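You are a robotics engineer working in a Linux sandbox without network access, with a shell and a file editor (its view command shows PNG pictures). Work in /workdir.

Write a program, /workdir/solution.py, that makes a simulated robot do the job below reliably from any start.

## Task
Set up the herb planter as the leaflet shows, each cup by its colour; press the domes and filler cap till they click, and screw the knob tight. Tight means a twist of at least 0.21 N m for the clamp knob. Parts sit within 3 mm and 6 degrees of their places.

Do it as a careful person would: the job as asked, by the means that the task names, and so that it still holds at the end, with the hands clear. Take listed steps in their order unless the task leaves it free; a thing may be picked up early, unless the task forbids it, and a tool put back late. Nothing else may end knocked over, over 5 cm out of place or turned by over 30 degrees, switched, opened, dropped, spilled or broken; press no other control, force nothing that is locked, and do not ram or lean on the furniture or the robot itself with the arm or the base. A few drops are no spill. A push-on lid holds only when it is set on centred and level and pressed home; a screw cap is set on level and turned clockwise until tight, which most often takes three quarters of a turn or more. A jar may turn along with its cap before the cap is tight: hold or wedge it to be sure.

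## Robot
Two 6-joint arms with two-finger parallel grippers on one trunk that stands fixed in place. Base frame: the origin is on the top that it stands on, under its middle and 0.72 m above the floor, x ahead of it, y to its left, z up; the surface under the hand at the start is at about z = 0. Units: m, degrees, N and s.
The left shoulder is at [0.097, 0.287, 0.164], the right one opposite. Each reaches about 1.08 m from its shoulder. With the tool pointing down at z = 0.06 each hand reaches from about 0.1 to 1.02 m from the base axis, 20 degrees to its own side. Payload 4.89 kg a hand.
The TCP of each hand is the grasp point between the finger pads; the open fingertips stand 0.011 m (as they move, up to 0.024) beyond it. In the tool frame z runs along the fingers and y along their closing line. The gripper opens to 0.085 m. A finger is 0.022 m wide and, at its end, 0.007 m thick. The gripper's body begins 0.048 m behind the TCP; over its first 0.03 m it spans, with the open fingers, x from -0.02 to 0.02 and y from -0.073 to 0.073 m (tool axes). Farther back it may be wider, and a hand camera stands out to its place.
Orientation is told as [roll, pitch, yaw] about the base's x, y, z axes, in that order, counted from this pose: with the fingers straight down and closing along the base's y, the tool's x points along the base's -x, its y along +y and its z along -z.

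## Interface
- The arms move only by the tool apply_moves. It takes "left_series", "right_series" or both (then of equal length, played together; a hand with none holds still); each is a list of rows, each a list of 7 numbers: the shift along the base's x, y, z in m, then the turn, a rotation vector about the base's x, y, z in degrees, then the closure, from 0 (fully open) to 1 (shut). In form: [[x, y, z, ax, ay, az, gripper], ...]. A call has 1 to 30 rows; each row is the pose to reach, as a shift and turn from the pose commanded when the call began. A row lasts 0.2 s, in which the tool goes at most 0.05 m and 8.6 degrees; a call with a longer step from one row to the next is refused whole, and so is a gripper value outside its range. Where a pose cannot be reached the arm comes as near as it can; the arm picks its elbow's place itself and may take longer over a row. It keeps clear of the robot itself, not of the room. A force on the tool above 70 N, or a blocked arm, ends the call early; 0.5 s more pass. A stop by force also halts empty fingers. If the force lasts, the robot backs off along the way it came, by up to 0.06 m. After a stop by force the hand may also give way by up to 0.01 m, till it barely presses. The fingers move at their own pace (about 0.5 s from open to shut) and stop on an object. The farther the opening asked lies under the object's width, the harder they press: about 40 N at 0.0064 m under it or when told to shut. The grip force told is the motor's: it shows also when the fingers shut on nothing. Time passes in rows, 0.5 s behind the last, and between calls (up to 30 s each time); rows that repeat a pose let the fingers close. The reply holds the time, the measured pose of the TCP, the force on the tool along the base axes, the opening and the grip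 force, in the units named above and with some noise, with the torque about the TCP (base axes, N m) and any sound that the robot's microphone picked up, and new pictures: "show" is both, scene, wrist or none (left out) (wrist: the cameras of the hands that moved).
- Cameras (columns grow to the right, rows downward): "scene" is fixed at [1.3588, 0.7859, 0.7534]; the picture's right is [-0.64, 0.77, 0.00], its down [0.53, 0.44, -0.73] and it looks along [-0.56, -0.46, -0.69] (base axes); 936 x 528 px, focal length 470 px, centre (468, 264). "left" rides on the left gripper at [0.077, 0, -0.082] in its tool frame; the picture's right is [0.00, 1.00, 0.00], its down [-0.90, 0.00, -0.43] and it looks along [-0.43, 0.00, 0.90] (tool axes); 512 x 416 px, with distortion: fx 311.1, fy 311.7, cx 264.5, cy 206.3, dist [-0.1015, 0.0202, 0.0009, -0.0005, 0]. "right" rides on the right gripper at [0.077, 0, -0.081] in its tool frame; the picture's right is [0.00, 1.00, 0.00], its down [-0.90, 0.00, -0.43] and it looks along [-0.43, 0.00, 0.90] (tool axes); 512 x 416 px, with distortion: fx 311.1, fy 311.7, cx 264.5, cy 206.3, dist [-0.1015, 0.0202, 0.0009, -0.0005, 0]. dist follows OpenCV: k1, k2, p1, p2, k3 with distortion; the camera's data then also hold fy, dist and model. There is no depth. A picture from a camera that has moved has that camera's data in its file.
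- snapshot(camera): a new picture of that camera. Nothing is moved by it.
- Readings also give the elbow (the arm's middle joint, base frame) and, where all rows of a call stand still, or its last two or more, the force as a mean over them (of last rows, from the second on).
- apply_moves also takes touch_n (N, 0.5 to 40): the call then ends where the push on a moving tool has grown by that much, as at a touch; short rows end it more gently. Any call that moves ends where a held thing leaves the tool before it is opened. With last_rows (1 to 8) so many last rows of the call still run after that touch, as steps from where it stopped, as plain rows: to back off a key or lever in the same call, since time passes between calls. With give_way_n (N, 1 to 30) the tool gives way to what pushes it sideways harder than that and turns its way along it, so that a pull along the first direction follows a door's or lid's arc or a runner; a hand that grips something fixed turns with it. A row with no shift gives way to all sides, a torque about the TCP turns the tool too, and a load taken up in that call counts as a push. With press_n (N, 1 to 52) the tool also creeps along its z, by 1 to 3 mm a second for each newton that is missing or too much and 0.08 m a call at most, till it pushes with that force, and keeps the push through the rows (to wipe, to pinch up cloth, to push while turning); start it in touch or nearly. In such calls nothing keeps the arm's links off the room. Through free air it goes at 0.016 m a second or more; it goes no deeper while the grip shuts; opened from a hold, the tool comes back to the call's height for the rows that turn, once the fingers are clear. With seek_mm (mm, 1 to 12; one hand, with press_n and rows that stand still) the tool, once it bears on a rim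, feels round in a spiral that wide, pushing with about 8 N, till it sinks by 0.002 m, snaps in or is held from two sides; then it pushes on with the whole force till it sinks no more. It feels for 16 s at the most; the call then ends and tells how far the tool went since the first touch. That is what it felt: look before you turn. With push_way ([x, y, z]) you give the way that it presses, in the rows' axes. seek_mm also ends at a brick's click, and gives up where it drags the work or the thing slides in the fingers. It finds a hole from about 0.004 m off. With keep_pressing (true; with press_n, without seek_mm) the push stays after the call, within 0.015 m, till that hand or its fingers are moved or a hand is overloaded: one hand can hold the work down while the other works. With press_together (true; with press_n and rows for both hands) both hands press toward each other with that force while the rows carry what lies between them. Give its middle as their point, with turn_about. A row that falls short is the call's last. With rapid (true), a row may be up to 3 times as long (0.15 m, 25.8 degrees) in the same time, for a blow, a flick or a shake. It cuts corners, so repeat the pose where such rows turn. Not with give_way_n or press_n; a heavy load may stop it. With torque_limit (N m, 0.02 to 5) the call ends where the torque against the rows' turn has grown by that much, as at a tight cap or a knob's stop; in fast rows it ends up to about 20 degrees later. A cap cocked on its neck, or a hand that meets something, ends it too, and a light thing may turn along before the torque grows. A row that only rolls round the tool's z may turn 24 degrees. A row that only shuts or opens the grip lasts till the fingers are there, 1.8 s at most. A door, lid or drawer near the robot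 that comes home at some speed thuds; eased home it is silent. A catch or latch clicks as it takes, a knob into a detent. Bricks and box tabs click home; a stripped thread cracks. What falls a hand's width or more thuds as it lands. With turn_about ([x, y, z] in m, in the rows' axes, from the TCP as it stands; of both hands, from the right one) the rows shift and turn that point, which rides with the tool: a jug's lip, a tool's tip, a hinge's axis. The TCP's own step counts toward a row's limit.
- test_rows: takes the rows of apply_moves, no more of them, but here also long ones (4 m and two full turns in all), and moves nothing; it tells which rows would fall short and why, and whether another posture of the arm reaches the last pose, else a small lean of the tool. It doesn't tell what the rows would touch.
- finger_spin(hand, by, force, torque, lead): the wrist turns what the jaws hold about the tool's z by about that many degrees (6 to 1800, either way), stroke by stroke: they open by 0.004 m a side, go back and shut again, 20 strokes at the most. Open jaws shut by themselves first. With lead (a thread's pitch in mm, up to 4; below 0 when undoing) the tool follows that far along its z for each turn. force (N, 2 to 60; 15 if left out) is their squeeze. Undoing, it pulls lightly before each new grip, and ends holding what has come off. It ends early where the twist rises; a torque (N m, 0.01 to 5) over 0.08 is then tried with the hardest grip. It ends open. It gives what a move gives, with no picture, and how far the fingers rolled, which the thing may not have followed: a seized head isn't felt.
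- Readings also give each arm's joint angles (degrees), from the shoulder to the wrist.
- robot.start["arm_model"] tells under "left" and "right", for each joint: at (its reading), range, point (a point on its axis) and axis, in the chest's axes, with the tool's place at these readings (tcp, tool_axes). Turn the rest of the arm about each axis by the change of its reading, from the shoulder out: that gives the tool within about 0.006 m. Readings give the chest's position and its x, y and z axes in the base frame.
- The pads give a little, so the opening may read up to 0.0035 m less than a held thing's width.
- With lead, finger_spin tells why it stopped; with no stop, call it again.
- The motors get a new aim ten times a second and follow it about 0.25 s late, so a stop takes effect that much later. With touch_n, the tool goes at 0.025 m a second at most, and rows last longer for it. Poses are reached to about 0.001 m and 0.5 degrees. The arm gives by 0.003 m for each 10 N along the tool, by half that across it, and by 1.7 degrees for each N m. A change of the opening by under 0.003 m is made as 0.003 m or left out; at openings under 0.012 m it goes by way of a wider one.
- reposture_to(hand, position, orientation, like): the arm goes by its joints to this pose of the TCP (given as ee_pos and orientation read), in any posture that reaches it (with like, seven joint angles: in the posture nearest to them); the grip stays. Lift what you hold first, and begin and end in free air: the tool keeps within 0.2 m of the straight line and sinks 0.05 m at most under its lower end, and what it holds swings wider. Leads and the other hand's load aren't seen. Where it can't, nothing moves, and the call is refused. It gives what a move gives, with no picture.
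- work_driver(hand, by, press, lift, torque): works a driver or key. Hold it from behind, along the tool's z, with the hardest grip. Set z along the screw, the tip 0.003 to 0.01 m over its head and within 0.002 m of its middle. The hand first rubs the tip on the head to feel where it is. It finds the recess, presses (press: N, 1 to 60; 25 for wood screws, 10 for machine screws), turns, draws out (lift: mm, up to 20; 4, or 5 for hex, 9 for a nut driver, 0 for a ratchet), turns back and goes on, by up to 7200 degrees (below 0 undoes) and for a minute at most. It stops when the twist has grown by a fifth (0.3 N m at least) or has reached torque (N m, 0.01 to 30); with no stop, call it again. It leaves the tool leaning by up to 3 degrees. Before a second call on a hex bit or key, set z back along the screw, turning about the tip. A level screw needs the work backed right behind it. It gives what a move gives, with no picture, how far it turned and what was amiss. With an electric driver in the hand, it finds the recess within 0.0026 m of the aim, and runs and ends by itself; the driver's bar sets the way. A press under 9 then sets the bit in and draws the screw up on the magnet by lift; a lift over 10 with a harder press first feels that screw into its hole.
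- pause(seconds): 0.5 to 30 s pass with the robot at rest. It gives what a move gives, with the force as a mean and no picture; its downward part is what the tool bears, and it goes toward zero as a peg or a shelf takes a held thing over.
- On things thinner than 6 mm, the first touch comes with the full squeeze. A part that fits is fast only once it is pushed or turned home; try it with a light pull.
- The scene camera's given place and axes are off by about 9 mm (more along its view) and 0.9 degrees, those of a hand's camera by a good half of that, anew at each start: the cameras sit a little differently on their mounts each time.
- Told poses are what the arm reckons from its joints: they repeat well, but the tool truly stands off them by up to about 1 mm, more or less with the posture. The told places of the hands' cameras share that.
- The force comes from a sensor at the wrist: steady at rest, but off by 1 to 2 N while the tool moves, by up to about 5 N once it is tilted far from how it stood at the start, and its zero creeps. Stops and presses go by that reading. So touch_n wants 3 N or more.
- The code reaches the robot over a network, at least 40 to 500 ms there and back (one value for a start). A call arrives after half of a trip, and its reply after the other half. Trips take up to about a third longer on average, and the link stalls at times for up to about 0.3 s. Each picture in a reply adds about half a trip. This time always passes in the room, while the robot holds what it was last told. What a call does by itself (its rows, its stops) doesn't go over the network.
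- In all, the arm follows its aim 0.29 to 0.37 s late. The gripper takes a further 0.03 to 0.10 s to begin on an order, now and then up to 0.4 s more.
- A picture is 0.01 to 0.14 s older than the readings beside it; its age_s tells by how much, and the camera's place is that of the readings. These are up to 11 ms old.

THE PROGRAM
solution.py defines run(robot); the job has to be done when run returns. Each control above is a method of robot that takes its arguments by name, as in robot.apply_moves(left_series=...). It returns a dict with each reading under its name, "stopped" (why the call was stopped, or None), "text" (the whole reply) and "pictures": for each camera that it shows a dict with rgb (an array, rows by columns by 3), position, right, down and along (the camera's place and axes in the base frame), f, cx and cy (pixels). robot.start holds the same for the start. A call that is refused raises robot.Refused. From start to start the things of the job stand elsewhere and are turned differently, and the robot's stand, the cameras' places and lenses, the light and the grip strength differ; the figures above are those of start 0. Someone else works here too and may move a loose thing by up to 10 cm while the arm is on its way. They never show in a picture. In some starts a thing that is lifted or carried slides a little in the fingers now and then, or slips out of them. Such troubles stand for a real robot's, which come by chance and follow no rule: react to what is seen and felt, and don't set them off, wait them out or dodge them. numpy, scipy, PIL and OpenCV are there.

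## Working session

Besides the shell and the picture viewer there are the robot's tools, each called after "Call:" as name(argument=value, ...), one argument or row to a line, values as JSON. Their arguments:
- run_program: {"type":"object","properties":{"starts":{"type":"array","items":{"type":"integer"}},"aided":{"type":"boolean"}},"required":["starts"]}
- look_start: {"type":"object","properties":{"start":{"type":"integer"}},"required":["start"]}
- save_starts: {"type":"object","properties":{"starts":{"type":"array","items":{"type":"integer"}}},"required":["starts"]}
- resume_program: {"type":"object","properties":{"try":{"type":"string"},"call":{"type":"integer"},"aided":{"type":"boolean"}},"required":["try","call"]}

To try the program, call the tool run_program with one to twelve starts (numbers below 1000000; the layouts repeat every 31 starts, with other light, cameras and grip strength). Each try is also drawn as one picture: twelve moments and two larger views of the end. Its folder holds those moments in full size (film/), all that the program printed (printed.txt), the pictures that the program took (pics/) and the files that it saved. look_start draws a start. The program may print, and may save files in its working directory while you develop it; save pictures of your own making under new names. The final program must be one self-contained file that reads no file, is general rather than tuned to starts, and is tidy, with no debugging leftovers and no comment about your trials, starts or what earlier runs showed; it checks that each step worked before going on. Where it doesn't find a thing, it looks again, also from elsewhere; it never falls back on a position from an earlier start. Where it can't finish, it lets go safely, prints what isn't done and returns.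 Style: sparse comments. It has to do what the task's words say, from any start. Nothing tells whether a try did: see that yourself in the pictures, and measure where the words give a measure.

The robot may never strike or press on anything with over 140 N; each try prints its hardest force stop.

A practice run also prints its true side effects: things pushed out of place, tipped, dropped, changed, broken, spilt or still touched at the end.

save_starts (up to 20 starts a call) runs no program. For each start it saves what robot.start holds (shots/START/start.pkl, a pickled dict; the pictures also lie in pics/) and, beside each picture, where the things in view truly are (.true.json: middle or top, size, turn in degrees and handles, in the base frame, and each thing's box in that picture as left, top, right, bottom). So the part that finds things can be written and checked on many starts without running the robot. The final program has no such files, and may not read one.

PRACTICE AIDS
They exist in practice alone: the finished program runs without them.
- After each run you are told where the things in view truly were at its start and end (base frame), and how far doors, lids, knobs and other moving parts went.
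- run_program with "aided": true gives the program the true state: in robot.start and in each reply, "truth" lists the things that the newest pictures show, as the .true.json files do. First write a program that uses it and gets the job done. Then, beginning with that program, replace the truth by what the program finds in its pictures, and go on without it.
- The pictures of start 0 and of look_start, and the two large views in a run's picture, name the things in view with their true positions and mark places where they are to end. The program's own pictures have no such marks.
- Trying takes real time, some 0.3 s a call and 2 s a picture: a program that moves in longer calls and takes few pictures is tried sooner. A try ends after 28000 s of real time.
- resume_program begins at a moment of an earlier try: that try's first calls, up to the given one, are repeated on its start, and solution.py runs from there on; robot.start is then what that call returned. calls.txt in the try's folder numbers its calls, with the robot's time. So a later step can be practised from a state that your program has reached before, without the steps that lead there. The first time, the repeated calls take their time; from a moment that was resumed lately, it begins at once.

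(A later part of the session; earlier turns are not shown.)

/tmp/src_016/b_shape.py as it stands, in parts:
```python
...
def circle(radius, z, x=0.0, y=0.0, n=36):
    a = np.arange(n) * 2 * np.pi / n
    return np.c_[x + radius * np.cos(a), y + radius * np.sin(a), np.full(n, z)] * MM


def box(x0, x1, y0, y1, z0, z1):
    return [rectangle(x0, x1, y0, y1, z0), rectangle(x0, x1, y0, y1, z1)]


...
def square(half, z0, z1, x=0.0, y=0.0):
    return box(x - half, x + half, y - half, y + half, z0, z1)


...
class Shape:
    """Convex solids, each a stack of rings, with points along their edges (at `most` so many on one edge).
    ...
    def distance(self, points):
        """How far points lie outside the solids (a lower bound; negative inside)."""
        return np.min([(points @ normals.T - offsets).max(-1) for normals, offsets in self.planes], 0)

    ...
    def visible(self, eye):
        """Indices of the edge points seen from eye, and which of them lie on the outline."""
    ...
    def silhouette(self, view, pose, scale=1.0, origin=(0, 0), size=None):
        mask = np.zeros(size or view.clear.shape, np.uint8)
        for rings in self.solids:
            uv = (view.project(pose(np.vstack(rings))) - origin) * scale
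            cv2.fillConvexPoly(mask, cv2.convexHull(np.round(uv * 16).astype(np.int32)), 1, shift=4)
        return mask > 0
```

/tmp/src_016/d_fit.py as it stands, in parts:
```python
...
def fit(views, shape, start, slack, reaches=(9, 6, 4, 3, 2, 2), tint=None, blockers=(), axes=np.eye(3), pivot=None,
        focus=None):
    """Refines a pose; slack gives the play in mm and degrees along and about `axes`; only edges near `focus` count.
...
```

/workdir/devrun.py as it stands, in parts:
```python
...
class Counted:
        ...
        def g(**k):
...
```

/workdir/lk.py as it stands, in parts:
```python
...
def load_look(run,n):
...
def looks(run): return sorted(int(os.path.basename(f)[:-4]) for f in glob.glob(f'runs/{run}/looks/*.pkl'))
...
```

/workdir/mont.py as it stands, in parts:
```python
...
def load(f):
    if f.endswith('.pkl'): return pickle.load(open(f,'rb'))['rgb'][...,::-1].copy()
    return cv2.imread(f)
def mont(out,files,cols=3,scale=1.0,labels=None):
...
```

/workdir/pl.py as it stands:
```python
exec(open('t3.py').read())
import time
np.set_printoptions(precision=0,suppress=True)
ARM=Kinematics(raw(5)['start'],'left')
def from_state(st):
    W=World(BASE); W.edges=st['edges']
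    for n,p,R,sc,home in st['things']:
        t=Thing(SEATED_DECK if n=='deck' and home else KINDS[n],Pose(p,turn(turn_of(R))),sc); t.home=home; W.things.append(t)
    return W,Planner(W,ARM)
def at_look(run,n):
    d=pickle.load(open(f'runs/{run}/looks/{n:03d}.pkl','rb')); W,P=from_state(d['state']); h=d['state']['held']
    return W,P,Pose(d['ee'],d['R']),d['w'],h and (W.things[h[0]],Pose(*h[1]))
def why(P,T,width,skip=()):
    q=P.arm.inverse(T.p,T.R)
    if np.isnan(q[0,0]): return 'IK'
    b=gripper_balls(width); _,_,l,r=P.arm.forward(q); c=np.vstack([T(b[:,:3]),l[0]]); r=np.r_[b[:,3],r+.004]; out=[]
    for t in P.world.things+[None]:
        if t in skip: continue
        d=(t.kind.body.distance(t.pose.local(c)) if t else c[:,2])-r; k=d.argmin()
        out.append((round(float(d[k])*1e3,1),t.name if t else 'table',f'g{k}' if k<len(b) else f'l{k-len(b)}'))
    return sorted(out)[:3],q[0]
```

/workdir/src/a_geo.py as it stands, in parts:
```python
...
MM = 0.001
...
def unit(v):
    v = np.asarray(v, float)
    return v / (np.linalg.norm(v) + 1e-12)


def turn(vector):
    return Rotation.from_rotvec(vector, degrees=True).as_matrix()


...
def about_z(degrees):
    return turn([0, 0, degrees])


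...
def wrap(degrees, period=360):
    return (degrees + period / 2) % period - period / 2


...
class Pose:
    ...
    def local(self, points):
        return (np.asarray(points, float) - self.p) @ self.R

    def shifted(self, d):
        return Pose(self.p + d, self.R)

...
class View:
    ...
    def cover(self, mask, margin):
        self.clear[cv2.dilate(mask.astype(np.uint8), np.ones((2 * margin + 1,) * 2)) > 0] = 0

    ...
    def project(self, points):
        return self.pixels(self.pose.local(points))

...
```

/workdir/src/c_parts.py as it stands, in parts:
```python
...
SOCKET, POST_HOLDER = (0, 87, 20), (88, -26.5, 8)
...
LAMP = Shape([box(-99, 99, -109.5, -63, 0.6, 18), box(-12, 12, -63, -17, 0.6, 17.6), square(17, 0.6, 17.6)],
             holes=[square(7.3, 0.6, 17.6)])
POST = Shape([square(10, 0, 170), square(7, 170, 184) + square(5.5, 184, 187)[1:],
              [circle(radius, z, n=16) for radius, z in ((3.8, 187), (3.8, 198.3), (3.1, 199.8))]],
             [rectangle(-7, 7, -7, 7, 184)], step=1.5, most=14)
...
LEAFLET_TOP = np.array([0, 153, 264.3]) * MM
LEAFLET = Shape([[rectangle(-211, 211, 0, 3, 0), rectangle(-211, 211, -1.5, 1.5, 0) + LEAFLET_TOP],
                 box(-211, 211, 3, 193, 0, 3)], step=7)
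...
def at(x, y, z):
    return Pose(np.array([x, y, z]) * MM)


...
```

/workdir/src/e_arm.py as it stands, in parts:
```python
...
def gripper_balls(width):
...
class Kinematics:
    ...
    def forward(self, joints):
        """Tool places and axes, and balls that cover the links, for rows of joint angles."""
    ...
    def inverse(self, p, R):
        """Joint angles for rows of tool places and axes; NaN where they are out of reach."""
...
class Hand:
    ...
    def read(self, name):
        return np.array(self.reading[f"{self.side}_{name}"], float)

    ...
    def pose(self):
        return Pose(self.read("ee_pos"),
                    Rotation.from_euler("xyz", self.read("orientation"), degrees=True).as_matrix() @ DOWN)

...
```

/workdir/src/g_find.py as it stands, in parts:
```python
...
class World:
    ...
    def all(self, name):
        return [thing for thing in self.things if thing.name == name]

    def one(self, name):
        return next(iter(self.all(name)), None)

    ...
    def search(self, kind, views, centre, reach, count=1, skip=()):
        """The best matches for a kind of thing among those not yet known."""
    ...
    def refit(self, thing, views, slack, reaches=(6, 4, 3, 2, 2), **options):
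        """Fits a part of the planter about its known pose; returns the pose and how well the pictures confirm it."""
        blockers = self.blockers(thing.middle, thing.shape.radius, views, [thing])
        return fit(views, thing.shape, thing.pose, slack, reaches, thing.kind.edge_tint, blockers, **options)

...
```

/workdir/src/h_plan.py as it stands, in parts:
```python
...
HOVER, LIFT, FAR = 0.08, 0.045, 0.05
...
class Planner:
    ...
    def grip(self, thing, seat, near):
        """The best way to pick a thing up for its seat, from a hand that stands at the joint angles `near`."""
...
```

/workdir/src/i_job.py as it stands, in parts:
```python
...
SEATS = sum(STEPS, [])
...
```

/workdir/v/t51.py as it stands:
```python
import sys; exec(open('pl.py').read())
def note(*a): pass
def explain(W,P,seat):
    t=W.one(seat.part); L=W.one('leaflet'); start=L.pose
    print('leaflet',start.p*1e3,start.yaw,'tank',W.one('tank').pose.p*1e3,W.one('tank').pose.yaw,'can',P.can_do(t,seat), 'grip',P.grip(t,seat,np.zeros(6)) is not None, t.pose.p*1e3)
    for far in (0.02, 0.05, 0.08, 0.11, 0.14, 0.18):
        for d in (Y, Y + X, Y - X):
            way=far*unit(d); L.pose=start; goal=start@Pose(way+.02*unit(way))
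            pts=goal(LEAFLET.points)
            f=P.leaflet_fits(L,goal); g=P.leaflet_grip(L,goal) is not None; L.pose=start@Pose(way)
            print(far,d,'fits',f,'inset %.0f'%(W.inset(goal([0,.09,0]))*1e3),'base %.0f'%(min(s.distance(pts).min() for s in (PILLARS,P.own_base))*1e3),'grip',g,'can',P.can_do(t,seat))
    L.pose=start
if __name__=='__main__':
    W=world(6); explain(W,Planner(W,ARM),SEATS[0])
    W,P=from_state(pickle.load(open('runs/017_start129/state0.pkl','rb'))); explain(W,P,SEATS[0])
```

```bash
cd /workdir && cat > v/t52.py <<'E'
__name__='x'
exec(open('v/t51.py').read())
W,P=from_state(pickle.load(open('runs/017_start129/state0.pkl','rb'))); L=W.one('leaflet'); start=L.pose
down=-unit(LEAFLET_TOP); across=np.cross(down,X)
for way in ([0,0,0],[.028,.028,0],[.05,.05,0],[.04,0,0]):
  L.pose=start@Pose(way); print(way)
  for shift in (0,80,160,200):
    out=[]
    for lean in range(-75,76,25):
        R = turn(lean * across) @ np.c_[X, across, down]
        r=[]
        for spin in (0,180):
            T=L.pose@Pose(LEAFLET_TOP + shift * MM * X + 0.012 * (down - R[:, 2]), R@about_z(spin))
            w=[why(P,T@Pose(-b*Z),.035) for b in (0,LIFT)]
            if 'IK' not in w: r.append(min(x[0][0] for x in w))
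        out.append(f'{lean}:'+(' '.join(map(str,max(r))) if r else 'IK'))
    print('  ',shift,out)
E
python v/t52.py | cut -c1-220; grep -h "leaflet\|make_way\|MISHAP\|via" runs/017_start130/log.txt | cut -c1-170; head -12 runs/017_start130/log.txt | cut -c1-150
```

```text
[0, 0, 0]
   0 ['-75:-35.8 leaflet l6', '-50:-17.6 leaflet l5', '-25:-24.2 leaflet l0', '0:-24.7 leaflet l0', '25:-39.4 leaflet l5', '50:IK', '75:IK']
   80 ['-75:-50.0 leaflet l6', '-50:-34.0 leaflet l6', '-25:-19.8 leaflet l0', '0:-27.5 leaflet l0', '25:-24.2 leaflet l0', '50:-33.7 leaflet l5', '75:IK']
   160 ['-75:-53.4 leaflet l6', '-50:-49.4 leaflet l6', '-25:-29.2 leaflet l5', '0:-24.5 leaflet l0', '25:-26.2 leaflet l0', '50:-31.3 leaflet g55', '75:IK']
   200 ['-75:-52.6 leaflet l8', '-50:-53.8 leaflet l6', '-25:-35.6 leaflet l6', '0:-22.4 leaflet l0', '25:-27.8 leaflet l0', '50:-28.5 leaflet l0', '75:-31.1 leaflet l40']
[0.028, 0.028, 0]
   0 ['-75:-27.4 leaflet g52', '-50:-0.8 leaflet l5', '-25:-16.3 leaflet l0', '0:-35.3 leaflet l0', '25:-31.4 leaflet l4', '50:IK', '75:IK']
   80 ['-75:-28.4 leaflet l6', '-50:-13.5 leaflet l6', '-25:-7.5 leaflet l0', '0:-27.8 leaflet l0', '25:-36.9 leaflet l0', '50:-36.7 leaflet l0', '75:IK']
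   160 ['-75:-42.9 leaflet l6', '-50:-32.7 leaflet l6', '-25:-11.8 leaflet l5', '0:-16.5 leaflet l0', '25:-30.8 leaflet l0', '50:-33.8 leaflet l0', '75:-32.4 leaflet l40']
   200 ['-75:IK', '-50:-39.7 leaflet l6', '-25:-17.9 leaflet l5', '0:-12.1 leaflet l0', '25:-24.0 leaflet l0', '50:-31.3 leaflet g55', '75:-31.9 leaflet l40']
[0.05, 0.05, 0]
   0 ['-75:-27.4 leaflet g52', '-50:5.1 leaflet g52', '-25:1.7 leaflet l0', '0:-24.9 leaflet l0', '25:-38.2 leaflet l0', '50:IK', '75:IK']
   80 ['-75:-27.4 leaflet g52', '-50:4.4 leaflet l7', '-25:10.6 leaflet l0', '0:-9.3 leaflet l0', '25:-31.9 leaflet l0', '50:-34.3 leaflet l0', '75:IK']
   160 ['-75:-31.4 leaflet l6', '-50:-14.2 leaflet l6', '-25:8.3 leaflet l5', '0:1.8 leaflet l0', '25:-12.9 leaflet l0', '50:-31.3 leaflet g55', '75:-33.0 leaflet l40']
   200 ['-75:IK', '-50:-26.7 leaflet l6', '-25:0.2 leaflet l7', '0:6.2 leaflet l0', '25:-5.9 leaflet l0', '50:-31.3 leaflet g55', '75:-32.5 leaflet l40']
[0.04, 0, 0]
   0 ['-75:-27.4 leaflet g52', '-50:5.1 leaflet g52', '-25:6.4 leaflet l0', '0:-4.7 leaflet l0', '25:-9.6 leaflet l0', '50:IK', '75:IK']
   80 ['-75:-38.8 leaflet l7', '-50:-10.0 leaflet l6', '-25:13.5 leaflet l0', '0:1.3 leaflet l0', '25:-6.5 leaflet l0', '50:-31.3 leaflet g55', '75:IK']
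   160 ['-75:-52.6 leaflet l8', '-50:-32.5 leaflet l7', '-25:-4.1 leaflet l6', '0:5.9 leaflet l0', '25:0.5 leaflet l0', '50:-0.3 leaflet l0', '75:-31.1 leaflet l40']
   200 ['-75:IK', '-50:-45.4 leaflet l7', '-25:-13.5 leaflet l6', '0:9.0 leaflet l0', '25:3.3 leaflet l0', '50:3.8 leaflet l0', '75:-30.9 leaflet l40']
30 49s mount [-1.9 -2.7  4.1] [] 23
30 49s ==== STEP 0 pump cpu 32
32 83s track pump 0.50 [(array([-7.8,  3.1,  0. ]), 0, 0.39)]
32 83s sight pump [ 0.2 -0.2  0. ] tilt 0 score 0.50
34 91s sight pump [ 0.6 -0.7 -0. ] tilt 0 score 0.62
38 100s grip pump tilt 0 direct True w 43.9/44.0 [ 0.3 -0.3 -0.1] [-0.1  0.8 -0.1] 32.1
41 106s hold pump [-0.2  0.5 -0.1] -0.2 0.66 [-0.9  0.4  0.5] -2.5 0.62
41 106s anchor tank [-0.4  0.9  0.1] -0.05 0.81
44 109s hold pump [0.  0.1 0. ] -0.2 0.77 [ 3.6  0.  -0.5] 2.5 0.58
44 109s anchor tank [ 0.1  0.1 -0.1] 0.02 0.74
46 115s stopped touch
46 115s down pump left 1.7 [ 0.1 -0.2] [0.2 0.7 0.7] [-0.1 -0.   0. ] 31.4
```

```bash
cd /workdir && cat > v/t53.py <<'E'
__name__='x'
exec(open('v/t51.py').read())
W,P=from_state(pickle.load(open('runs/017_start129/state0.pkl','rb'))); L=W.one('leaflet'); start=L.pose
down=-unit(LEAFLET_TOP); across=np.cross(down,X)
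def gaps(T,w=.035):
    q=ARM.inverse(T.p,T.R)
    if np.isnan(q[0,0]): return None
    _,_,l,r=ARM.forward(q); d=LEAFLET.distance(L.pose.local(l[0]))-r
    b=gripper_balls(w); g=(LEAFLET.distance(L.pose.local(T(b[:,:3])))-b[:,3]).min()
    return np.array([d[:2].min(),d[2:].min(),g])*1e3
for shift in (-80,-40,0,40,80,120,160,200):
    out=[]
    for lean in range(-60,61,15):
        R = turn(lean * across) @ np.c_[X, across, down]; r=[]
        for spin in (0,180):
            T=L.pose@Pose(LEAFLET_TOP + shift * MM * X + 0.012 * (down - R[:, 2]), R@about_z(spin))
            w=[gaps(T@Pose(-b*Z)) for b in (0,LIFT)]
            if all(x is not None for x in w): r.append(np.min(w,0))
        out.append(f'{lean}:'+(str(max(r,key=lambda x:x[2])) if r else 'IK'))
    print('  ',shift,' '.join(out))
for m in (.004,0,-.005,-.01,-.015,-.02,-.03):
    P.leaflet_margin=m; g=P.grip(W.one('pump'),SEATS[0],np.zeros(6)); print(m,g and (g.direct,round(g.cost),gaps(g.tool,.06)))
E
python v/t53.py | cut -c1-220
```

```text
   -80 -60:[-6. -4. -7.] -45:[-14.  -4.  11.] -30:[-23.  -7.  13.] -15:[-20. -16.  14.] 0:[ -5. -25.  14.] 15:IK 30:IK 45:IK 60:IK
   -40 -60:[ -4. -12.  -7.] -45:[-12.  -6.  11.] -30:[-20.  -8.  13.] -15:[-24. -13.  14.] 0:[-15. -19.  14.] 15:[  4. -38.  14.] 30:IK 45:IK 60:IK
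   0 -60:[ -3. -20.  -7.] -45:[-11. -12.  11.] -30:[-18.  -9.  13.] -15:[-24. -11.  14.] 0:[-21. -16.  14.] 15:[-11. -23.  14.] 30:[ 11. -38.  13.] 45:IK 60:IK
   40 -60:[ -2. -29.  -7.] -45:[ -9. -18.  11.] -30:[-16. -11.  13.] -15:[-22. -11.  14.] 0:[-24. -14.  14.] 15:[-18. -17.  14.] 30:[-10. -26.  13.] 45:IK 60:IK
   80 -60:[ -1. -39.  -7.] -45:[ -8. -25.  11.] -30:[-14. -16.  13.] -15:[-20. -12.  14.] 0:[-23. -12.  14.] 15:[-23. -14.  14.] 30:[-19. -17.  13.] 45:[-15. -23. -23.] 60:IK
   120 -60:[ -0. -46.  -7.] -45:[ -7. -35.  11.] -30:[-12. -22.  13.] -15:[-18. -14.  14.] 0:[-23. -12.  14.] 15:[-23. -11.  14.] 30:[-24. -13.  13.] 45:[-23. -13. -23.] 60:[-23. -25. -31.]
   160 -60:[  1. -51.   8.] -45:[ -6. -42.  11.] -30:[-11. -29.  13.] -15:[-16. -19.  14.] 0:[-21. -13.  14.] 15:[-24. -10.  14.] 30:[-22.  -9.   5.] 45:[-22.  -8. -23.] 60:[-22. -14.  -7.]
   200 -60:[  2. -51.  14.] -45:[ -5. -48.  14.] -30:[-10. -37.  14.] -15:[-14. -24.  14.] 0:[-18. -15.  14.] 15:[-22. -11.  14.] 30:[-24.  -8.   5.] 45:[-24.  -5. -23.] 60:[-22.  -8.  -7.]
0.004 None
0 None
-0.005 None
-0.01 None
-0.015 (False, 159, array([ 82., -14., 244.]))
-0.02 (False, 141, array([ 79., -19., 244.]))
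-0.03 (False, 117, array([ 76., -23., 253.]))
```

```bash
cd /workdir && grep -h "MISHAP" runs/017*/log.txt | awk '{$1="";$2="";print}' | sort | uniq -c | sort -rn; grep -c "thud" runs/017*/log.txt | tr '\n' ' '; grep -H "slipped\|thud" runs/01[4567]*/log.txt | cut -c1-140
```

```text
      8   MISHAP advance Mishap the dome isn't gripped well
      7   MISHAP advance NoWay
      3   MISHAP restore_leaflet Mishap the leaflet isn't where it was seen
      3   MISHAP advance Mishap the deck doesn't go in
      2   MISHAP advance Mishap the post doesn't go in
      2   MISHAP advance Mishap the dome is gone
      2   MISHAP advance Mishap the dome has swung in the fingers
      2   MISHAP advance Mishap the dome has slid in the fingers
      2   MISHAP advance Mishap the cap has slid in the fingers
      1   MISHAP advance Slip the cap slipped out
      1   MISHAP advance Mishap the stick has slid in the fingers
      1   MISHAP advance Mishap the pump isn't gripped well
      1   MISHAP advance Mishap the planter isn't where it was
      1   MISHAP advance Mishap the knob doesn't go in
      1   MISHAP advance Mishap the blue isn't gripped well
runs/017_start124/log.txt:0 runs/017_start125/log.txt:0 runs/017_start126/log.txt:0 runs/017_start127/log.txt:0 runs/017_start128/log.txt:0 runs/017_start129/log.txt:0 runs/017_start130/log.txt:0 runs/017_start131/log.txt:0 runs/017_start132/log.txt:0 runs/017_start133/log.txt:0 runs/017_start134/log.txt:0 runs/017_start135/log.txt:0 runs/014_start5/log.txt:292 482s MISHAP Mishap the post slipped out
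runs/015_start13/log.txt:153 352s heard: thud
runs/015_start13/log.txt:153 352s spin left 8.6 the grip shut on nothing | heard: thud fingers rolled: 280.0 strokes: 2 stopped: the grip sh
runs/015_start5/log.txt:184 373s heard: thud
runs/015_start5/log.txt:184 373s spin left 9.6 the grip shut on nothing | heard: thud fingers rolled: 200.0 strokes: 2 stopped: the grip shu
runs/015_start5/log.txt:238 514s heard: thud
runs/015_start5/log.txt:238 514s spin left 8.4 the grip shut on nothing | heard: thud fingers rolled: 250.0 strokes: 2 stopped: the grip shu
runs/015_start7/log.txt:155 304s heard: thud
runs/015_start7/log.txt:155 304s spin left 8.4 the grip shut on nothing | heard: thud fingers rolled: 60.0 strokes: 1 stopped: the grip shut
runs/016_start1/log.txt:58 131s MISHAP Mishap the lamp slipped out
runs/016_start1/log.txt:138 270s MISHAP Mishap the knob slipped out
runs/016_start11/log.txt:107 233s MISHAP Mishap the knob slipped out
runs/016_start3/log.txt:110 219s heard: thud
runs/016_start3/log.txt:114 232s MISHAP2 Mishap the knob slipped out
runs/016_start7/log.txt:58 124s MISHAP Mishap the lamp slipped out
runs/016_start7/log.txt:218 489s MISHAP Mishap the knob slipped out
runs/016_start8/log.txt:104 224s MISHAP Mishap the knob slipped out
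runs/016_start9/log.txt:106 223s MISHAP Mishap the knob slipped out
runs/017_start131/log.txt:417 729s MISHAP advance Slip the cap slipped out
```

```bash
cd /workdir && for s in 124 125 126 127 128 129 130 131 132 133 134 135; do echo "== $s $(grep -c 'down deck' runs/017_start$s/log.txt)"; sed -n '/STEP 1 deck/,/STEP 2/p' runs/017_start$s/log.txt | grep "anchor\|down deck\|confirm" | head -4 | cut -c1-130; done
```

```text
== 124 1
92 233s anchor tank [-0.3  0.   0. ] 0.05 0.83
95 238s anchor tank [ 0.1 -0.1  0.1] -0.02 0.90
97 243s down deck left 0.7 [0. 0.] [-0.4 -0.3  0.1] [ 0.  -0.2 -0. ] 33.3
100 247s confirm deck [ 0.5 -0.6  0.5] tilt 0.1 yaw -0.0 0.88
== 125 30
64 134s anchor tank [-2.4  3.2  0. ] 0.05 0.75
67 138s anchor tank [ 0.8 -1.   0. ] -0.01 0.88
69 140s down deck left 9.0 [0.1 0.3] [-0.4  0.1 -1.7] [-0.  -0.1  0. ] 30.4
75 148s down deck left 8.8 [1.3 0.8] [-0.3  0.3  2.7] [-0.2  0.4 -0. ] 30.8
== 126 1
62 139s anchor tank [ 0.6 -0.4  0. ] 0.02 0.87
65 143s anchor tank [-0.3  0.1 -0. ] -0.01 0.90
69 151s down deck left 0.8 [-0.4  0.1] [ 0.4 -0.3 -0.2] [-0.   0.1  0. ] 29.6
72 154s confirm deck [-0.7  0.6  0.5] tilt 0.2 yaw 0.0 0.88
== 127 1
58 126s anchor tank [-0.2  0.6 -0. ] 0.08 0.82
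61 129s anchor tank [-0.  -0.3  0. ] -0.03 0.90
66 137s down deck left -0.0 [0.9 0.2] [-0.1 -0.1 -0.1] [ 0.2 -0.   0. ] 31.9
69 140s confirm deck [ 1.1 -0.8 -0.4] tilt 0.2 yaw 0.1 0.86
== 128 1
63 140s anchor tank [-0.3 -0.3  0. ] -0.01 0.91
66 144s anchor tank [-0. -0. -0.] 0.01 0.91
71 152s down deck left 0.1 [-0.3  0.4] [0.  0.2 0.5] [ 0.1 -0.1  0.1] 39.9
74 155s confirm deck [-0.8  0.8 -0.5] tilt 0.1 yaw -0.1 0.86
== 129 1
96 213s anchor tank [ 0.4 -0.1  0.1] 0.03 0.89
99 217s anchor tank [-0.2  0.2 -0. ] 0.01 0.88
101 221s down deck left -0.3 [-0.3 -0.4] [-1.  -0.1  1.6] [ 0.2 -0.   0.1] 40.3
104 224s confirm deck [-0.7  0.  -0.5] tilt 0.2 yaw -0.2 0.83
== 130 1
60 141s anchor tank [-0.1 -0.6  0. ] -0.02 0.92
63 146s anchor tank [-0.1  0.1 -0. ] 0.02 0.90
65 150s down deck left 0.4 [-0.2 -0.1] [-0.4  0.1  0.1] [0. 0. 0.] 30.8
68 154s confirm deck [-0.3  0.4 -0.1] tilt 0.2 yaw -0.2 0.86
== 131 5
61 122s anchor tank [0.2 0.1 0.1] 0.08 0.84
64 126s anchor tank [ 0.  -0.3  0.1] -0.05 0.88
66 129s down deck left 8.8 [-0.2 -0.3] [ 0.7 -0.6 -1.1] [0.1 0.1 0. ] 35.7
72 136s down deck left 8.5 [1.9 0.2] [ 0.7 -0.3  0.8] [0.  0.1 0.1] 36.0
== 132 1
58 120s anchor tank [-0.1 -0.1 -0. ] -0.03 0.84
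61 123s anchor tank [ 0.1 -0.1  0. ] 0.03 0.90
64 128s down deck left 0.5 [-0.  -0.1] [ 0.  -0.2  1.4] [-0.  -0.1 -0.1] 31.2
67 131s confirm deck [ 0.3 -0.7 -0.1] tilt 0.1 yaw -0.2 0.88
== 133 14
61 150s anchor tank [-0.2 -0.6  0. ] -0.01 0.90
64 155s anchor tank [-0.2  0.2  0. ] -0.00 0.90
69 163s down deck left 7.7 [-0.2 -0.6] [-0.4  0.1 -1.6] [-0.  -0.1  0. ] 41.5
72 168s down deck left 7.4 [ 1.5 -0.4] [ 0.2  0.1 -0.9] [-0.  0.  0.] 42.5
== 134 1
67 155s anchor tank [-0.4 -0.1  0. ] 0.01 0.88
70 159s anchor tank [ 0.1 -0.2 -0. ] 0.01 0.88
75 168s down deck left -0.7 [-0.4  0.1] [-0.5 -0.1  0.4] [ 0.2 -0.1  0. ] 39.7
78 171s confirm deck [-0.3 -0.3 -0.3] tilt 0.0 yaw -0.1 0.88
== 135 1
73 162s anchor tank [-0.7  0.3  0. ] 0.03 0.84
76 166s anchor tank [ 0.4 -0.2 -0. ] 0.00 0.85
78 170s down deck left 0.8 [ 0.  -0.1] [-0.4  0.4  0.1] [-0.  -0.2  0. ] 29.6
81 174s confirm deck [ 0.2 -0.7  0.3] tilt 0.1 yaw 0.0 0.85
```

```bash
cd /workdir && for s in 125 127 128 129 130 131 132 133 134 135; do echo "== $s $(grep -c 'down knob' runs/017_start$s/log.txt)"; sed -n '/STEP 18 knob/,/spin/p' runs/017_start$s/log.txt | grep "host\|hold knob\|down knob" | awk '/down/{n++; if(n>1){last=$0; next}} {print} END{if(last)print last}' | cut -c1-100 | head -9; done
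```

```text
== 125 1
613 1059s hold knob [-0.1  0.2 -0.1] 0.1 0.74 [-0.2  0.2  0.1] 0.3 0.75
613 1059s host post [ 0.7 -1.9 -0. ] -0.01 0.61
616 1063s hold knob [-0.  -0.1 -0.2] 0.1 0.73 [ 0.3 -0.2 -0.4] 0.6 0.76
616 1063s host post [0. 0. 0.] 0.00 0.00
621 1071s down knob left 7.8 [ 0.5 -0.1] [ 0.9 -0.4  0.3] [0.  0.2 0. ] 30.5
== 127 2
501 923s hold knob [ 0.2 -0.   0.2] -0.0 0.65 [-0.  -0.   0.8] 0.0 0.69
501 923s host post [ 1.5 -0.8  0. ] -0.00 0.55
504 926s hold knob [ 0.2 -0.1  0.2] 0.0 0.68 [-0.1 -0.2  0.7] 0.5 0.73
504 926s host post [0. 0. 0.] 0.00 0.00
506 929s down knob left 11.4 [-0.2 -0.4] [0.  0.1 0.4] [-0. -0.  0.] 31.5
512 938s down knob left 7.0 [ 1.1 -0.3] [0.1 0.3 0.2] [0. 0. 0.] 31.0
== 128 14
489 926s hold knob [0.3 0.1 0.2] -0.1 0.69 [0.1 0.  0.7] -0.4 0.72
489 926s host post [ 1.1 -0.8  0. ] 0.00 0.49
492 929s hold knob [-0.3  0.  -0.2] 0.0 0.73 [-0.6  0.1  0.1] 0.1 0.73
492 929s host post [0. 0. 0.] 0.00 0.00
497 936s down knob left 12.0 [-0.5 -0.1] [-0.4  1.   1.6] [-0.1 -0.   0. ] 39.2
561 1022s hold knob [0.  0.1 0.1] -0.0 0.71 [-0.2  0.2  0.2] -0.3 0.73
561 1022s host post [ 1.3 -0.7 -0. ] 0.00 0.54
564 1026s hold knob [0.1 0.  0.1] 0.0 0.75 [0.1 0.  0.1] 0.1 0.75
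564 1026s host post [0. 0. 0.] 0.00 0.00
== 129 9
602 1112s hold knob [0.4 0.2 0.3] 0.1 0.62 [0.6 0.2 0.3] 0.8 0.64
602 1112s host post [ 0.3  0.3 -0. ] -0.00 0.39
605 1115s hold knob [0.2 0.2 0.2] 0.1 0.68 [0.2 0.3 0.6] 1.1 0.73
605 1115s host post [0. 0. 0.] 0.00 0.00
610 1121s down knob left 11.7 [0.1 0.3] [ 0.5 -0.5  0.4] [0.1 0.1 0. ] 39.9
646 1169s down knob left 7.1 [ 1.6 -1.8] [0.4 0.  0.2] [-0.   0.2  0. ] 40.2
== 130 4
503 961s hold knob [-0.3  0.1 -0.3] -0.0 0.60 [-1.   0.3  0.3] -0.2 0.65
503 961s host post [ 0.9 -1.6 -0. ] 0.00 0.54
506 965s hold knob [-0.   0.2 -0. ] 0.0 0.54 [-0.1  0.6  0.2] 0.4 0.69
506 965s host post [0. 0. 0.] 0.00 0.00
511 972s down knob left 12.8 [0.1 0.5] [-0.1  0.   0.8] [-0. -0.  0.] 31.2
524 991s down knob left 8.1 [ 0.3 -1.2] [-0.2 -0.1  1. ] [-0. -0.  0.] 31.4
== 131 1
515 908s hold knob [0.2 0.  0.3] -0.0 0.71 [-0.1  0.1  0.6] -0.3 0.74
515 908s host post [-1.2 -1.4 -0. ] -0.00 0.48
518 911s hold knob [-0.1 -0.  -0. ] -0.0 0.72 [-0.1 -0.1 -0.1] -0.2 0.72
518 911s host post [0. 0. 0.] 0.00 0.00
523 918s down knob left 7.2 [-0.8 -0.1] [ 0.2 -0.4  0.1] [0.1 0.1 0. ] 35.0
== 132 9
473 844s hold knob [ 0.2 -0.   0.2] -0.1 0.67 [-0.1 -0.1  0.6] -0.3 0.69
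473 844s host post [ 0.2  0.2 -0. ] 0.01 0.42
476 847s hold knob [-0.1 -0.1 -0. ] 0.0 0.63 [-0.2 -0.2  0.1] 0.1 0.64
476 847s host post [0. 0. 0.] 0.00 0.00
480 852s down knob left 11.6 [ 0.1 -0. ] [-0.1  0.1  0.8] [ 0. -0. -0.] 30.2
516 899s down knob left 7.3 [ 1.1 -2.4] [ 0.2 -0.2  0.8] [-0.   0.1 -0. ] 30.9
== 133 2
542 1126s hold knob [-0.1  0.1 -0.1] -0.0 0.71 [-0.4  0.3  0.2] -0.3 0.76
542 1126s host post [ 1.4 -1.8 -0. ] -0.00 0.61
545 1130s hold knob [0.1 0.1 0.2] 0.0 0.74 [-0.2  0.2  0.6] 0.0 0.76
545 1130s host post [0. 0. 0.] 0.00 0.00
550 1139s down knob left 11.9 [-0.   0.5] [-1.5  0.2  0.8] [-0.  -0.2  0. ] 41.4
556 1150s down knob left 7.7 [1. 0.] [-1.5 -0.2  1.6] [ 0.  -0.2  0. ] 42.2
== 134 1
511 1012s hold knob [-0.5 -0.1 -0.3] 0.0 0.67 [-1.1 -0.1  0.3] 0.2 0.71
511 1012s host post [ 1.  -0.8 -0. ] -0.01 0.57
514 1016s hold knob [-0.3  0.1 -0.2] 0.0 0.66 [-0.6  0.2  0.2] 0.2 0.67
514 1016s host post [0. 0. 0.] 0.00 0.00
519 1024s down knob left 7.7 [ 0.2 -0.1] [ 0.1 -0.4  0.4] [0.1 0.  0. ] 39.7
== 135 1
691 1286s hold knob [-0.4  0.1 -0.3] -0.0 0.55 [-0.7  0.4 -0.4] -0.6 0.63
691 1286s host post [ 0.9 -0.2  0. ] -0.00 0.51
694 1290s hold knob [-0.1  0.  -0. ] -0.0 0.69 [-0.2  0.1  0. ] -0.2 0.70
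694 1290s host post [0. 0. 0.] 0.00 0.00
697 1296s down knob left 7.9 [0.8 0.1] [-0.8 -0.3  0.5] [ 0.1 -0.1  0. ] 29.4
```

```bash
cd /workdir && cat zk.py; python zk.py 330 4 017_start129:602:knob,post:45 017_start132:473:knob,post:45 017_start128:489:knob,post:45 017_start130:503:knob,post:45 017_start125:613:knob,post:45 017_start127:501:knob,post:45 017_start133:542:knob,post:45 017_start131:515:knob,post:45
```

```text
# zk.py SIZE COLS run:n1,n2:names[:pad]  crop about the first named thing's low end, raw and overlaid
exec(open('lk.py').read().split("if __name__")[0])
ims=[];lab=[]; size=int(sys.argv[1])
for a in sys.argv[3:]:
    run,ns,names,*o=a.split(':'); names=names.split(','); half=int(o[0]) if o else 45
    for n in ns.split(','):
        n=min(looks(run),key=lambda k:abs(k-int(n))); v,W,T,held=load_look(run,n)
        t=held[0] if held and held[0].name==names[0] else min(W.all(names[0]),key=lambda t:np.linalg.norm(v.project(t.middle)-v.centre))
        c=v.project(t.pose([0,0,0.005])); lo=np.clip(c-half,0,np.array([512,416])-2*half).astype(int); z=size/(2*half)
        im=cv2.resize(v.rgb[lo[1]:lo[1]+2*half,lo[0]:lo[0]+2*half,::-1],None,fx=z,fy=z,interpolation=cv2.INTER_CUBIC); im=np.uint8(255*(im/255)**.7)
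        ov=im.copy()
        for x in W.things:
            if x.name in names:
                i,q=x.shape.visible(x.pose.local(v.pose.p))
                for p in (v.project(x.pose(x.shape.points[i]))-lo+.5)*z-.5:
                    if abs(p).max()<2000: cv2.circle(ov,(int(p[0]*16),int(p[1]*16)),16,(255,255,0) if x is t else (255,0,255),-1,cv2.LINE_AA,4)
        ims+=[ov] if len(o)>1 else [im,ov]; lab+=[f'{run[-7:]} {n}']*(1 if len(o)>1 else 2)
mont('v/m.png',ims,int(sys.argv[2]),1,lab)
```

View /workdir/v/m.png

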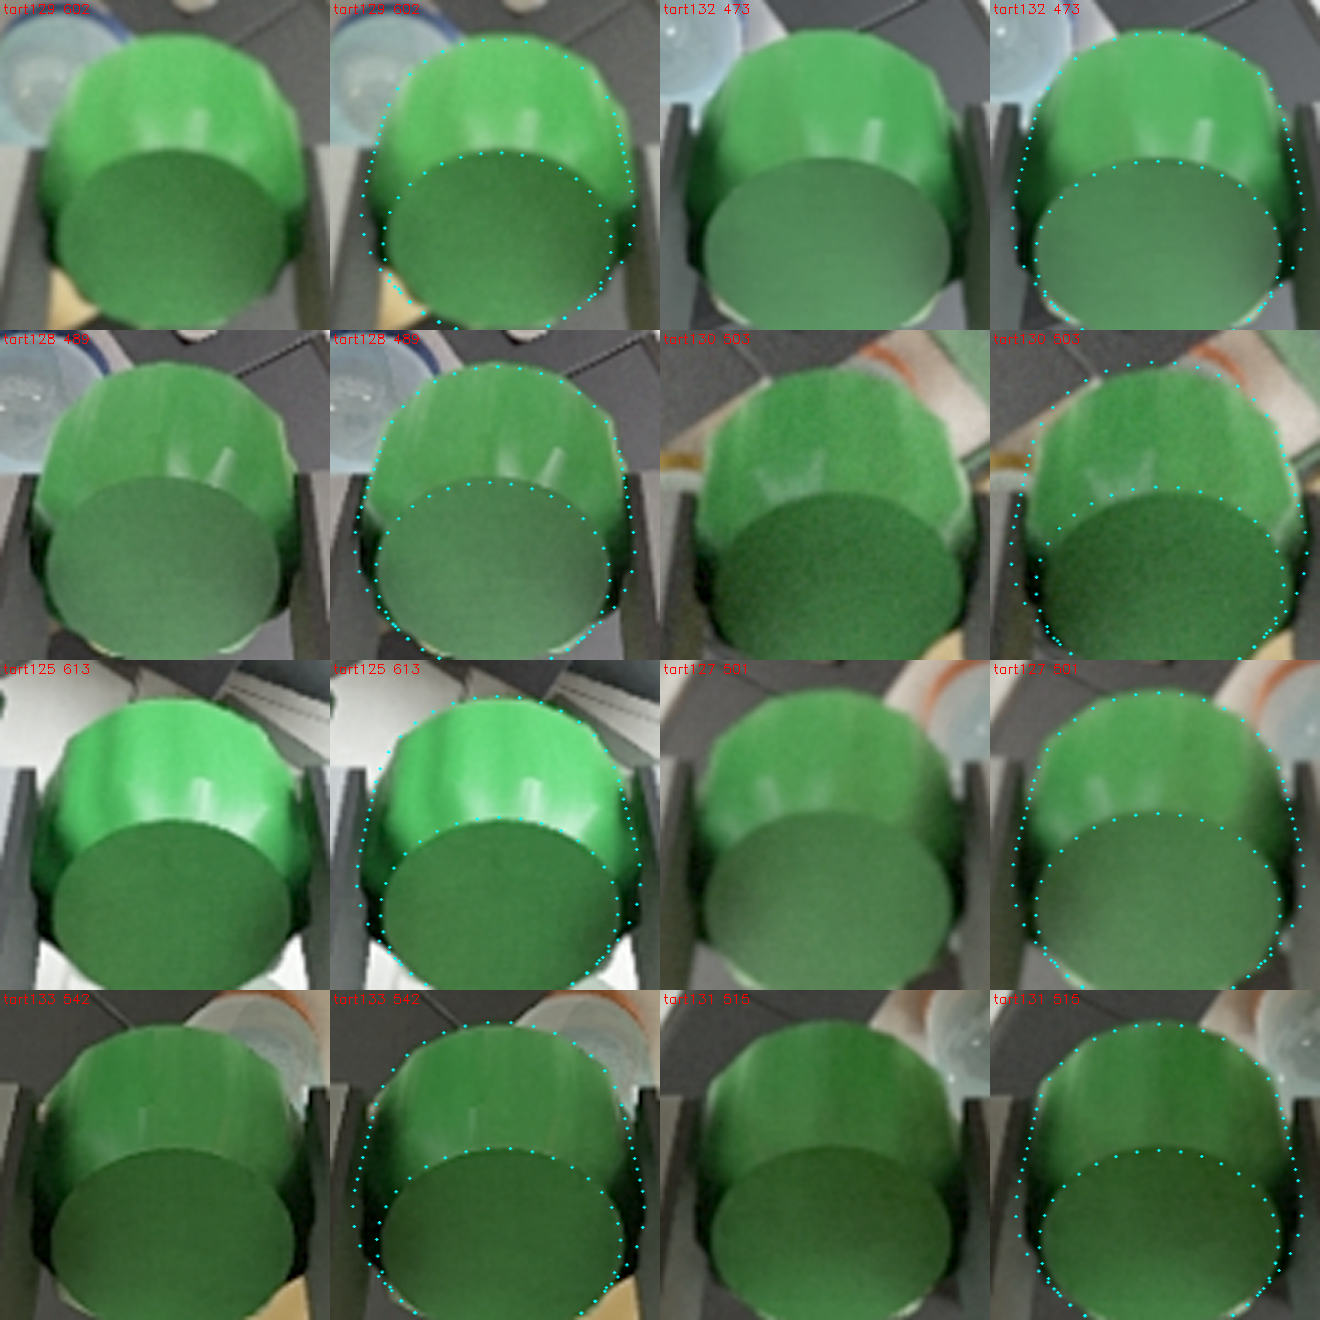

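```bash
cd /workdir && cat > v/t54.py <<'E'
exec(open('lk.py').read().split("if __name__")[0]); import re
np.set_printoptions(precision=1,suppress=True)
def note(*a): pass
def cases():
    for s in (125,127,128,129,130,131,132,133,134,135):
        L=open(f'runs/017_start{s}/log.txt').read().split('STEP 18 knob')[1].split('\n')
        n=int(next(l for l in L if 'host post' in l).split()[0])
        downs=[l for l in L if 'down knob' in l]; last=downs[-1]; ok=np.array(re.search(r'\[(.*?)\]',last)[1].split(),float)
        n2=max(int(l.split()[0]) for l in L if 'host post' in l and int(l.split()[0])<int(last.split()[0]))
        n3=min(k for k in looks(f'017_start{s}') if k>=n2); W2=load_look(f'017_start{s}',n3)[1]
        yield s,n,W2.one('post').pose([0,0,.188])+np.r_[ok,0]*MM
def crop(v,c,items,half=40,size=240):
    c=v.project(c); lo=np.clip(c-half,0,np.array([512,416])-2*half).astype(int); z=size/(2*half)
    im=cv2.resize(v.rgb[lo[1]:lo[1]+2*half,lo[0]:lo[0]+2*half,::-1],None,fx=z,fy=z,interpolation=cv2.INTER_CUBIC); im=np.uint8(255*(im/255)**.6); ov=im.copy()
    for k,(sh,po) in enumerate(items):
        i,q=sh.visible(po.local(v.pose.p))
        for p in (v.project(po(sh.points[i]))-lo+.5)*z-.5:
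            if abs(p).max()<2000: cv2.circle(ov,(int(p[0]*16),int(p[1]*16)),14,(255,255,0) if k else (255,0,255),-1,cv2.LINE_AA,4)
    return [im,ov]
if __name__=='__main__':
  ims=[];lab=[]
  for s,n,true in cases():
    v,W,T,held=load_look(f'017_start{s}',n); v.cover(held[0].shape.silhouette(v,held[0].pose),3)
    post,lamp,tank=W.one('post'),W.one('lamp'),W.one('tank')
    nominal=tank.pose(np.array([0,87,208])*MM)
    print(s,'true-nominal',tank.pose.R.T@(true-nominal)*1e3,'post est',tank.pose.R.T@(post.pose([0,0,.188])-nominal)*1e3, 'cam',tank.pose.R.T@(v.pose.p-nominal)*1e3)
    d=true-post.pose([0,0,.188])
    ims+=crop(v,true,[(POST,post.pose.shifted(d)),(LAMP,lamp.pose.shifted(d))]); lab+=[str(s)]*2
  mont('v/m.png',ims,6,1,lab)
E
python v/t54.py
```

```text
125 true-nominal [-0.  -2.6 -0. ] post est [ 0. -0. -0.] cam [ 39.4 -65.4 171.4]
127 true-nominal [ 0.6 -1.7 -0. ] post est [-0.6  0.5 -0. ] cam [-36.4  62.8 169.3]
128 true-nominal [ 0.8 -2.4 -0. ] post est [0.  0.6 0. ] cam [ 42.3  61.9 174.5]
129 true-nominal [-0.1 -2.   0. ] post est [-0.3  0.2  0. ] cam [ 47.2  60.1 176.1]
130 true-nominal [-0.6 -2.6 -0. ] post est [-0.4 -0.   0. ] cam [-59.8  42.1 167.6]
131 true-nominal [-0.4 -1.7  0. ] post est [-0.3  0.4  0. ] cam [-39.6  69.5 168.8]
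132 true-nominal [-0.8 -2.8  0. ] post est [-0.3  0.6  0. ] cam [ 38.9  66.6 166.7]
133 true-nominal [ 1.  -1.9 -0. ] post est [ 0.1  0.1 -0. ] cam [-53.   52.6 168.6]
134 true-nominal [ 0.4 -1.1 -0. ] post est [ 0.   0.3 -0. ] cam [-70.4  21.9 180.9]
135 true-nominal [ 0.9 -2.3 -0. ] post est [-1.  -0.5 -0. ] cam [-51.   59.3 166.1]
```

View /workdir/v/m.png

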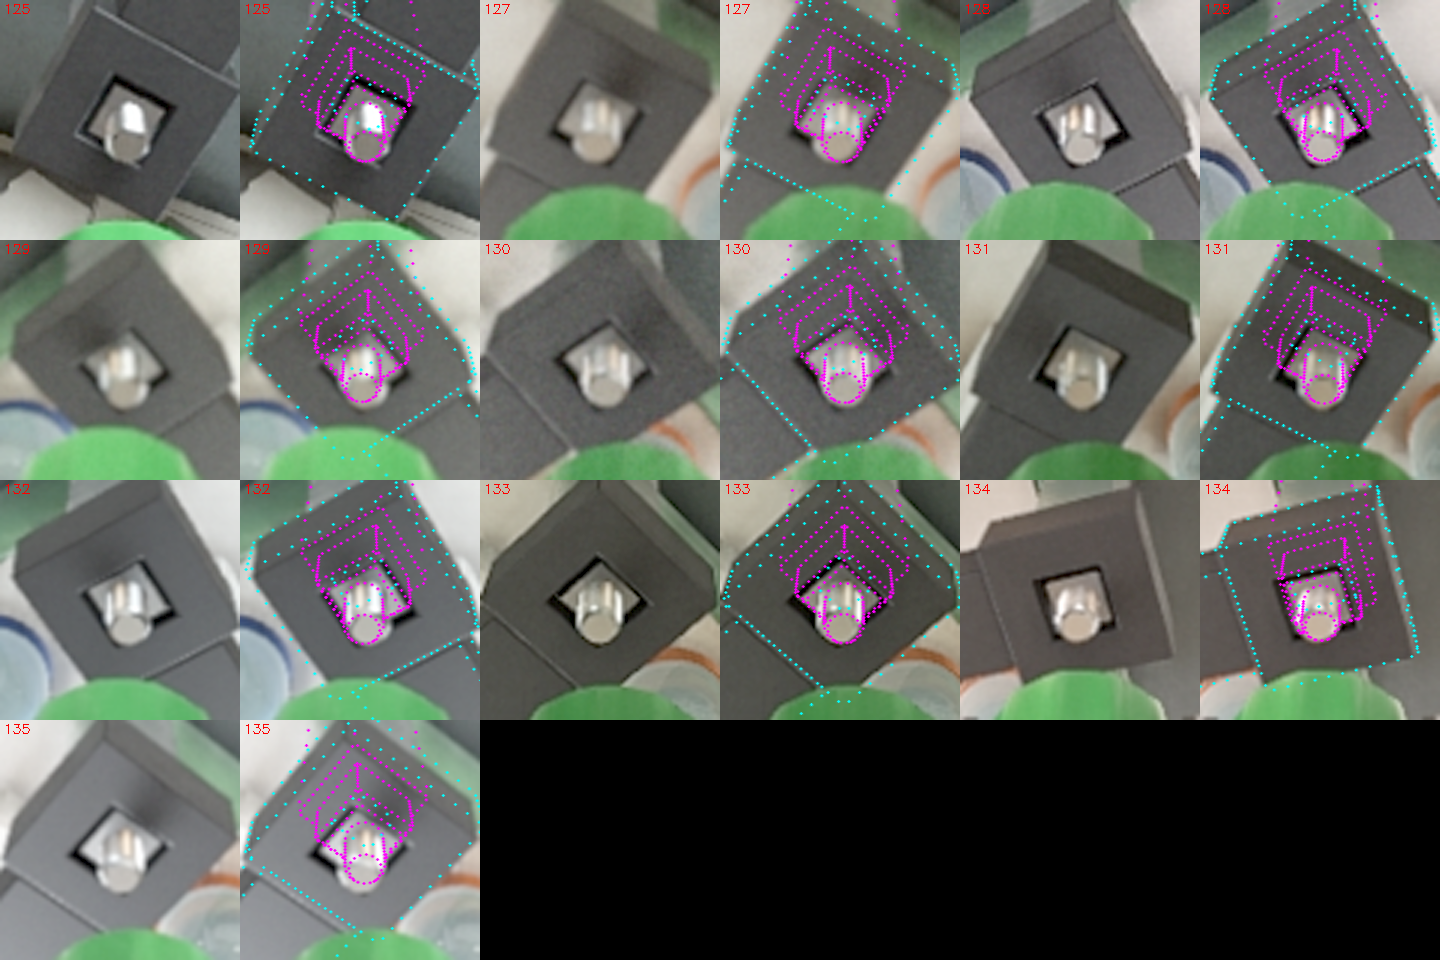

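```bash
cd /workdir && cat > v/t55.py <<'E'
__name__='x'
exec(open('v/t54.py').read())
STUD=Shape([square(17,170.6,187.6),[circle(r,z,n=16) for r,z in ((3.8,187),(3.8,198.8),(3.1,200.3))]],[square(7.5,187.6,187.6)[0]],step=1.5,most=14)
E={k:[] for k in 'abcd'}
for s,n,true in cases():
    v,W,T,held=load_look(f'017_start{s}',n); v.cover(held[0].shape.silhouette(v,held[0].pose),3)
    post,lamp,tank=W.one('post'),W.one('lamp'),W.one('tank')
    base=tank.pose@at(*SOCKET); lean=base@at(0,0,20)@Pose(R=turn([.72,0,0]))@at(0,0,-20)
    spin=Pose(R=about_z(round(wrap(post.pose.yaw-tank.pose.yaw)/90)*90))
    post.pose=lean; lamp.pose=lean@at(0,0,170); top=np.array([0,0,.188]); mouth=lean([0,0,.2])
    b=max((W.refit(post,[v],[0.4,0.4,0.2,.5,.5,2],(r,4,3,2,2),focus=mouth,pivot=lean(.02*Z)) for r in (4,6)),key=lambda f:f[1])
    c=W.refit(lamp,[v],[1,1,.2,0.5,0.5,2],(6,4,3,2,2),focus=mouth,pivot=lean(top))
    d=fit([v],STUD,lean,[1,1,.2,.3,.3,2],(6,4,3,2,2),pivot=lean(top),blockers=[(Shape([box(-12,12,-63,-17.5,.6,17.6)]),lamp.pose)])
    est=dict(a=(lean(top),0),b=(b[0](top),b[1]),c=(c[0]([0,0,.018]),c[1]),d=(d[0](top),d[1]))
    for k,(p,sc) in est.items(): E[k].append((tank.pose.R.T@(p-true)*1e3)[:2])
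    print(s,*[f'{k} {E[k][-1]} {est[k][1]:.2f}' for k in est])
for k in E: print(k,np.mean(E[k],0),np.std(E[k],0))
E
python v/t55.py
```

```text
125 a [0.  0.5] 0.00 b [-0.3  0.3] 0.64 c [-0.   0.3] 0.65 d [-0.2  0.2] 0.72
127 a [-0.6 -0.4] 0.00 b [-0.4  0. ] 0.50 c [-0.9 -0.5] 0.54 d [-0.7 -0.4] 0.60
128 a [-0.8  0.3] 0.00 b [-1.1  0.5] 0.50 c [-0.6 -0. ] 0.54 d [-0.6 -0.3] 0.73
129 a [ 0.1 -0.1] 0.00 b [-0.5  0.1] 0.53 c [-0.2 -0.1] 0.31 d [-0.4 -0.7] 0.52
130 a [0.6 0.5] 0.00 b [0.9 0.5] 0.62 c [0.6 0.6] 0.49 d [0.8 0.5] 0.68
131 a [ 0.4 -0.4] 0.00 b [ 0.8 -0.3] 0.47 c [-0.  -0.5] 0.55 d [ 0.1 -0.9] 0.68
132 a [0.8 0.7] 0.00 b [0.5 0.6] 0.51 c [0.8 0.7] 0.39 d [ 0.7 -0.1] 0.62
133 a [-1.  -0.2] 0.00 b [-0.5 -0.2] 0.53 c [-0.8 -0.6] 0.70 d [-0.8 -0.4] 0.73
134 a [-0.4 -1. ] 0.00 b [-0.4 -1.1] 0.58 c [-0.3 -1.1] 0.77 d [-0.2 -1.2] 0.74
135 a [-0.9  0.1] 0.00 b [-0.6  0.2] 0.50 c [-0.8 -0. ] 0.27 d [ 0. -0.] 0.44
a [-0.2  0. ] [0.6 0.5]
b [-0.2  0.1] [0.6 0.5]
c [-0.2 -0.1] [0.6 0.5]
d [-0.1 -0.3] [0.5 0.5]
```

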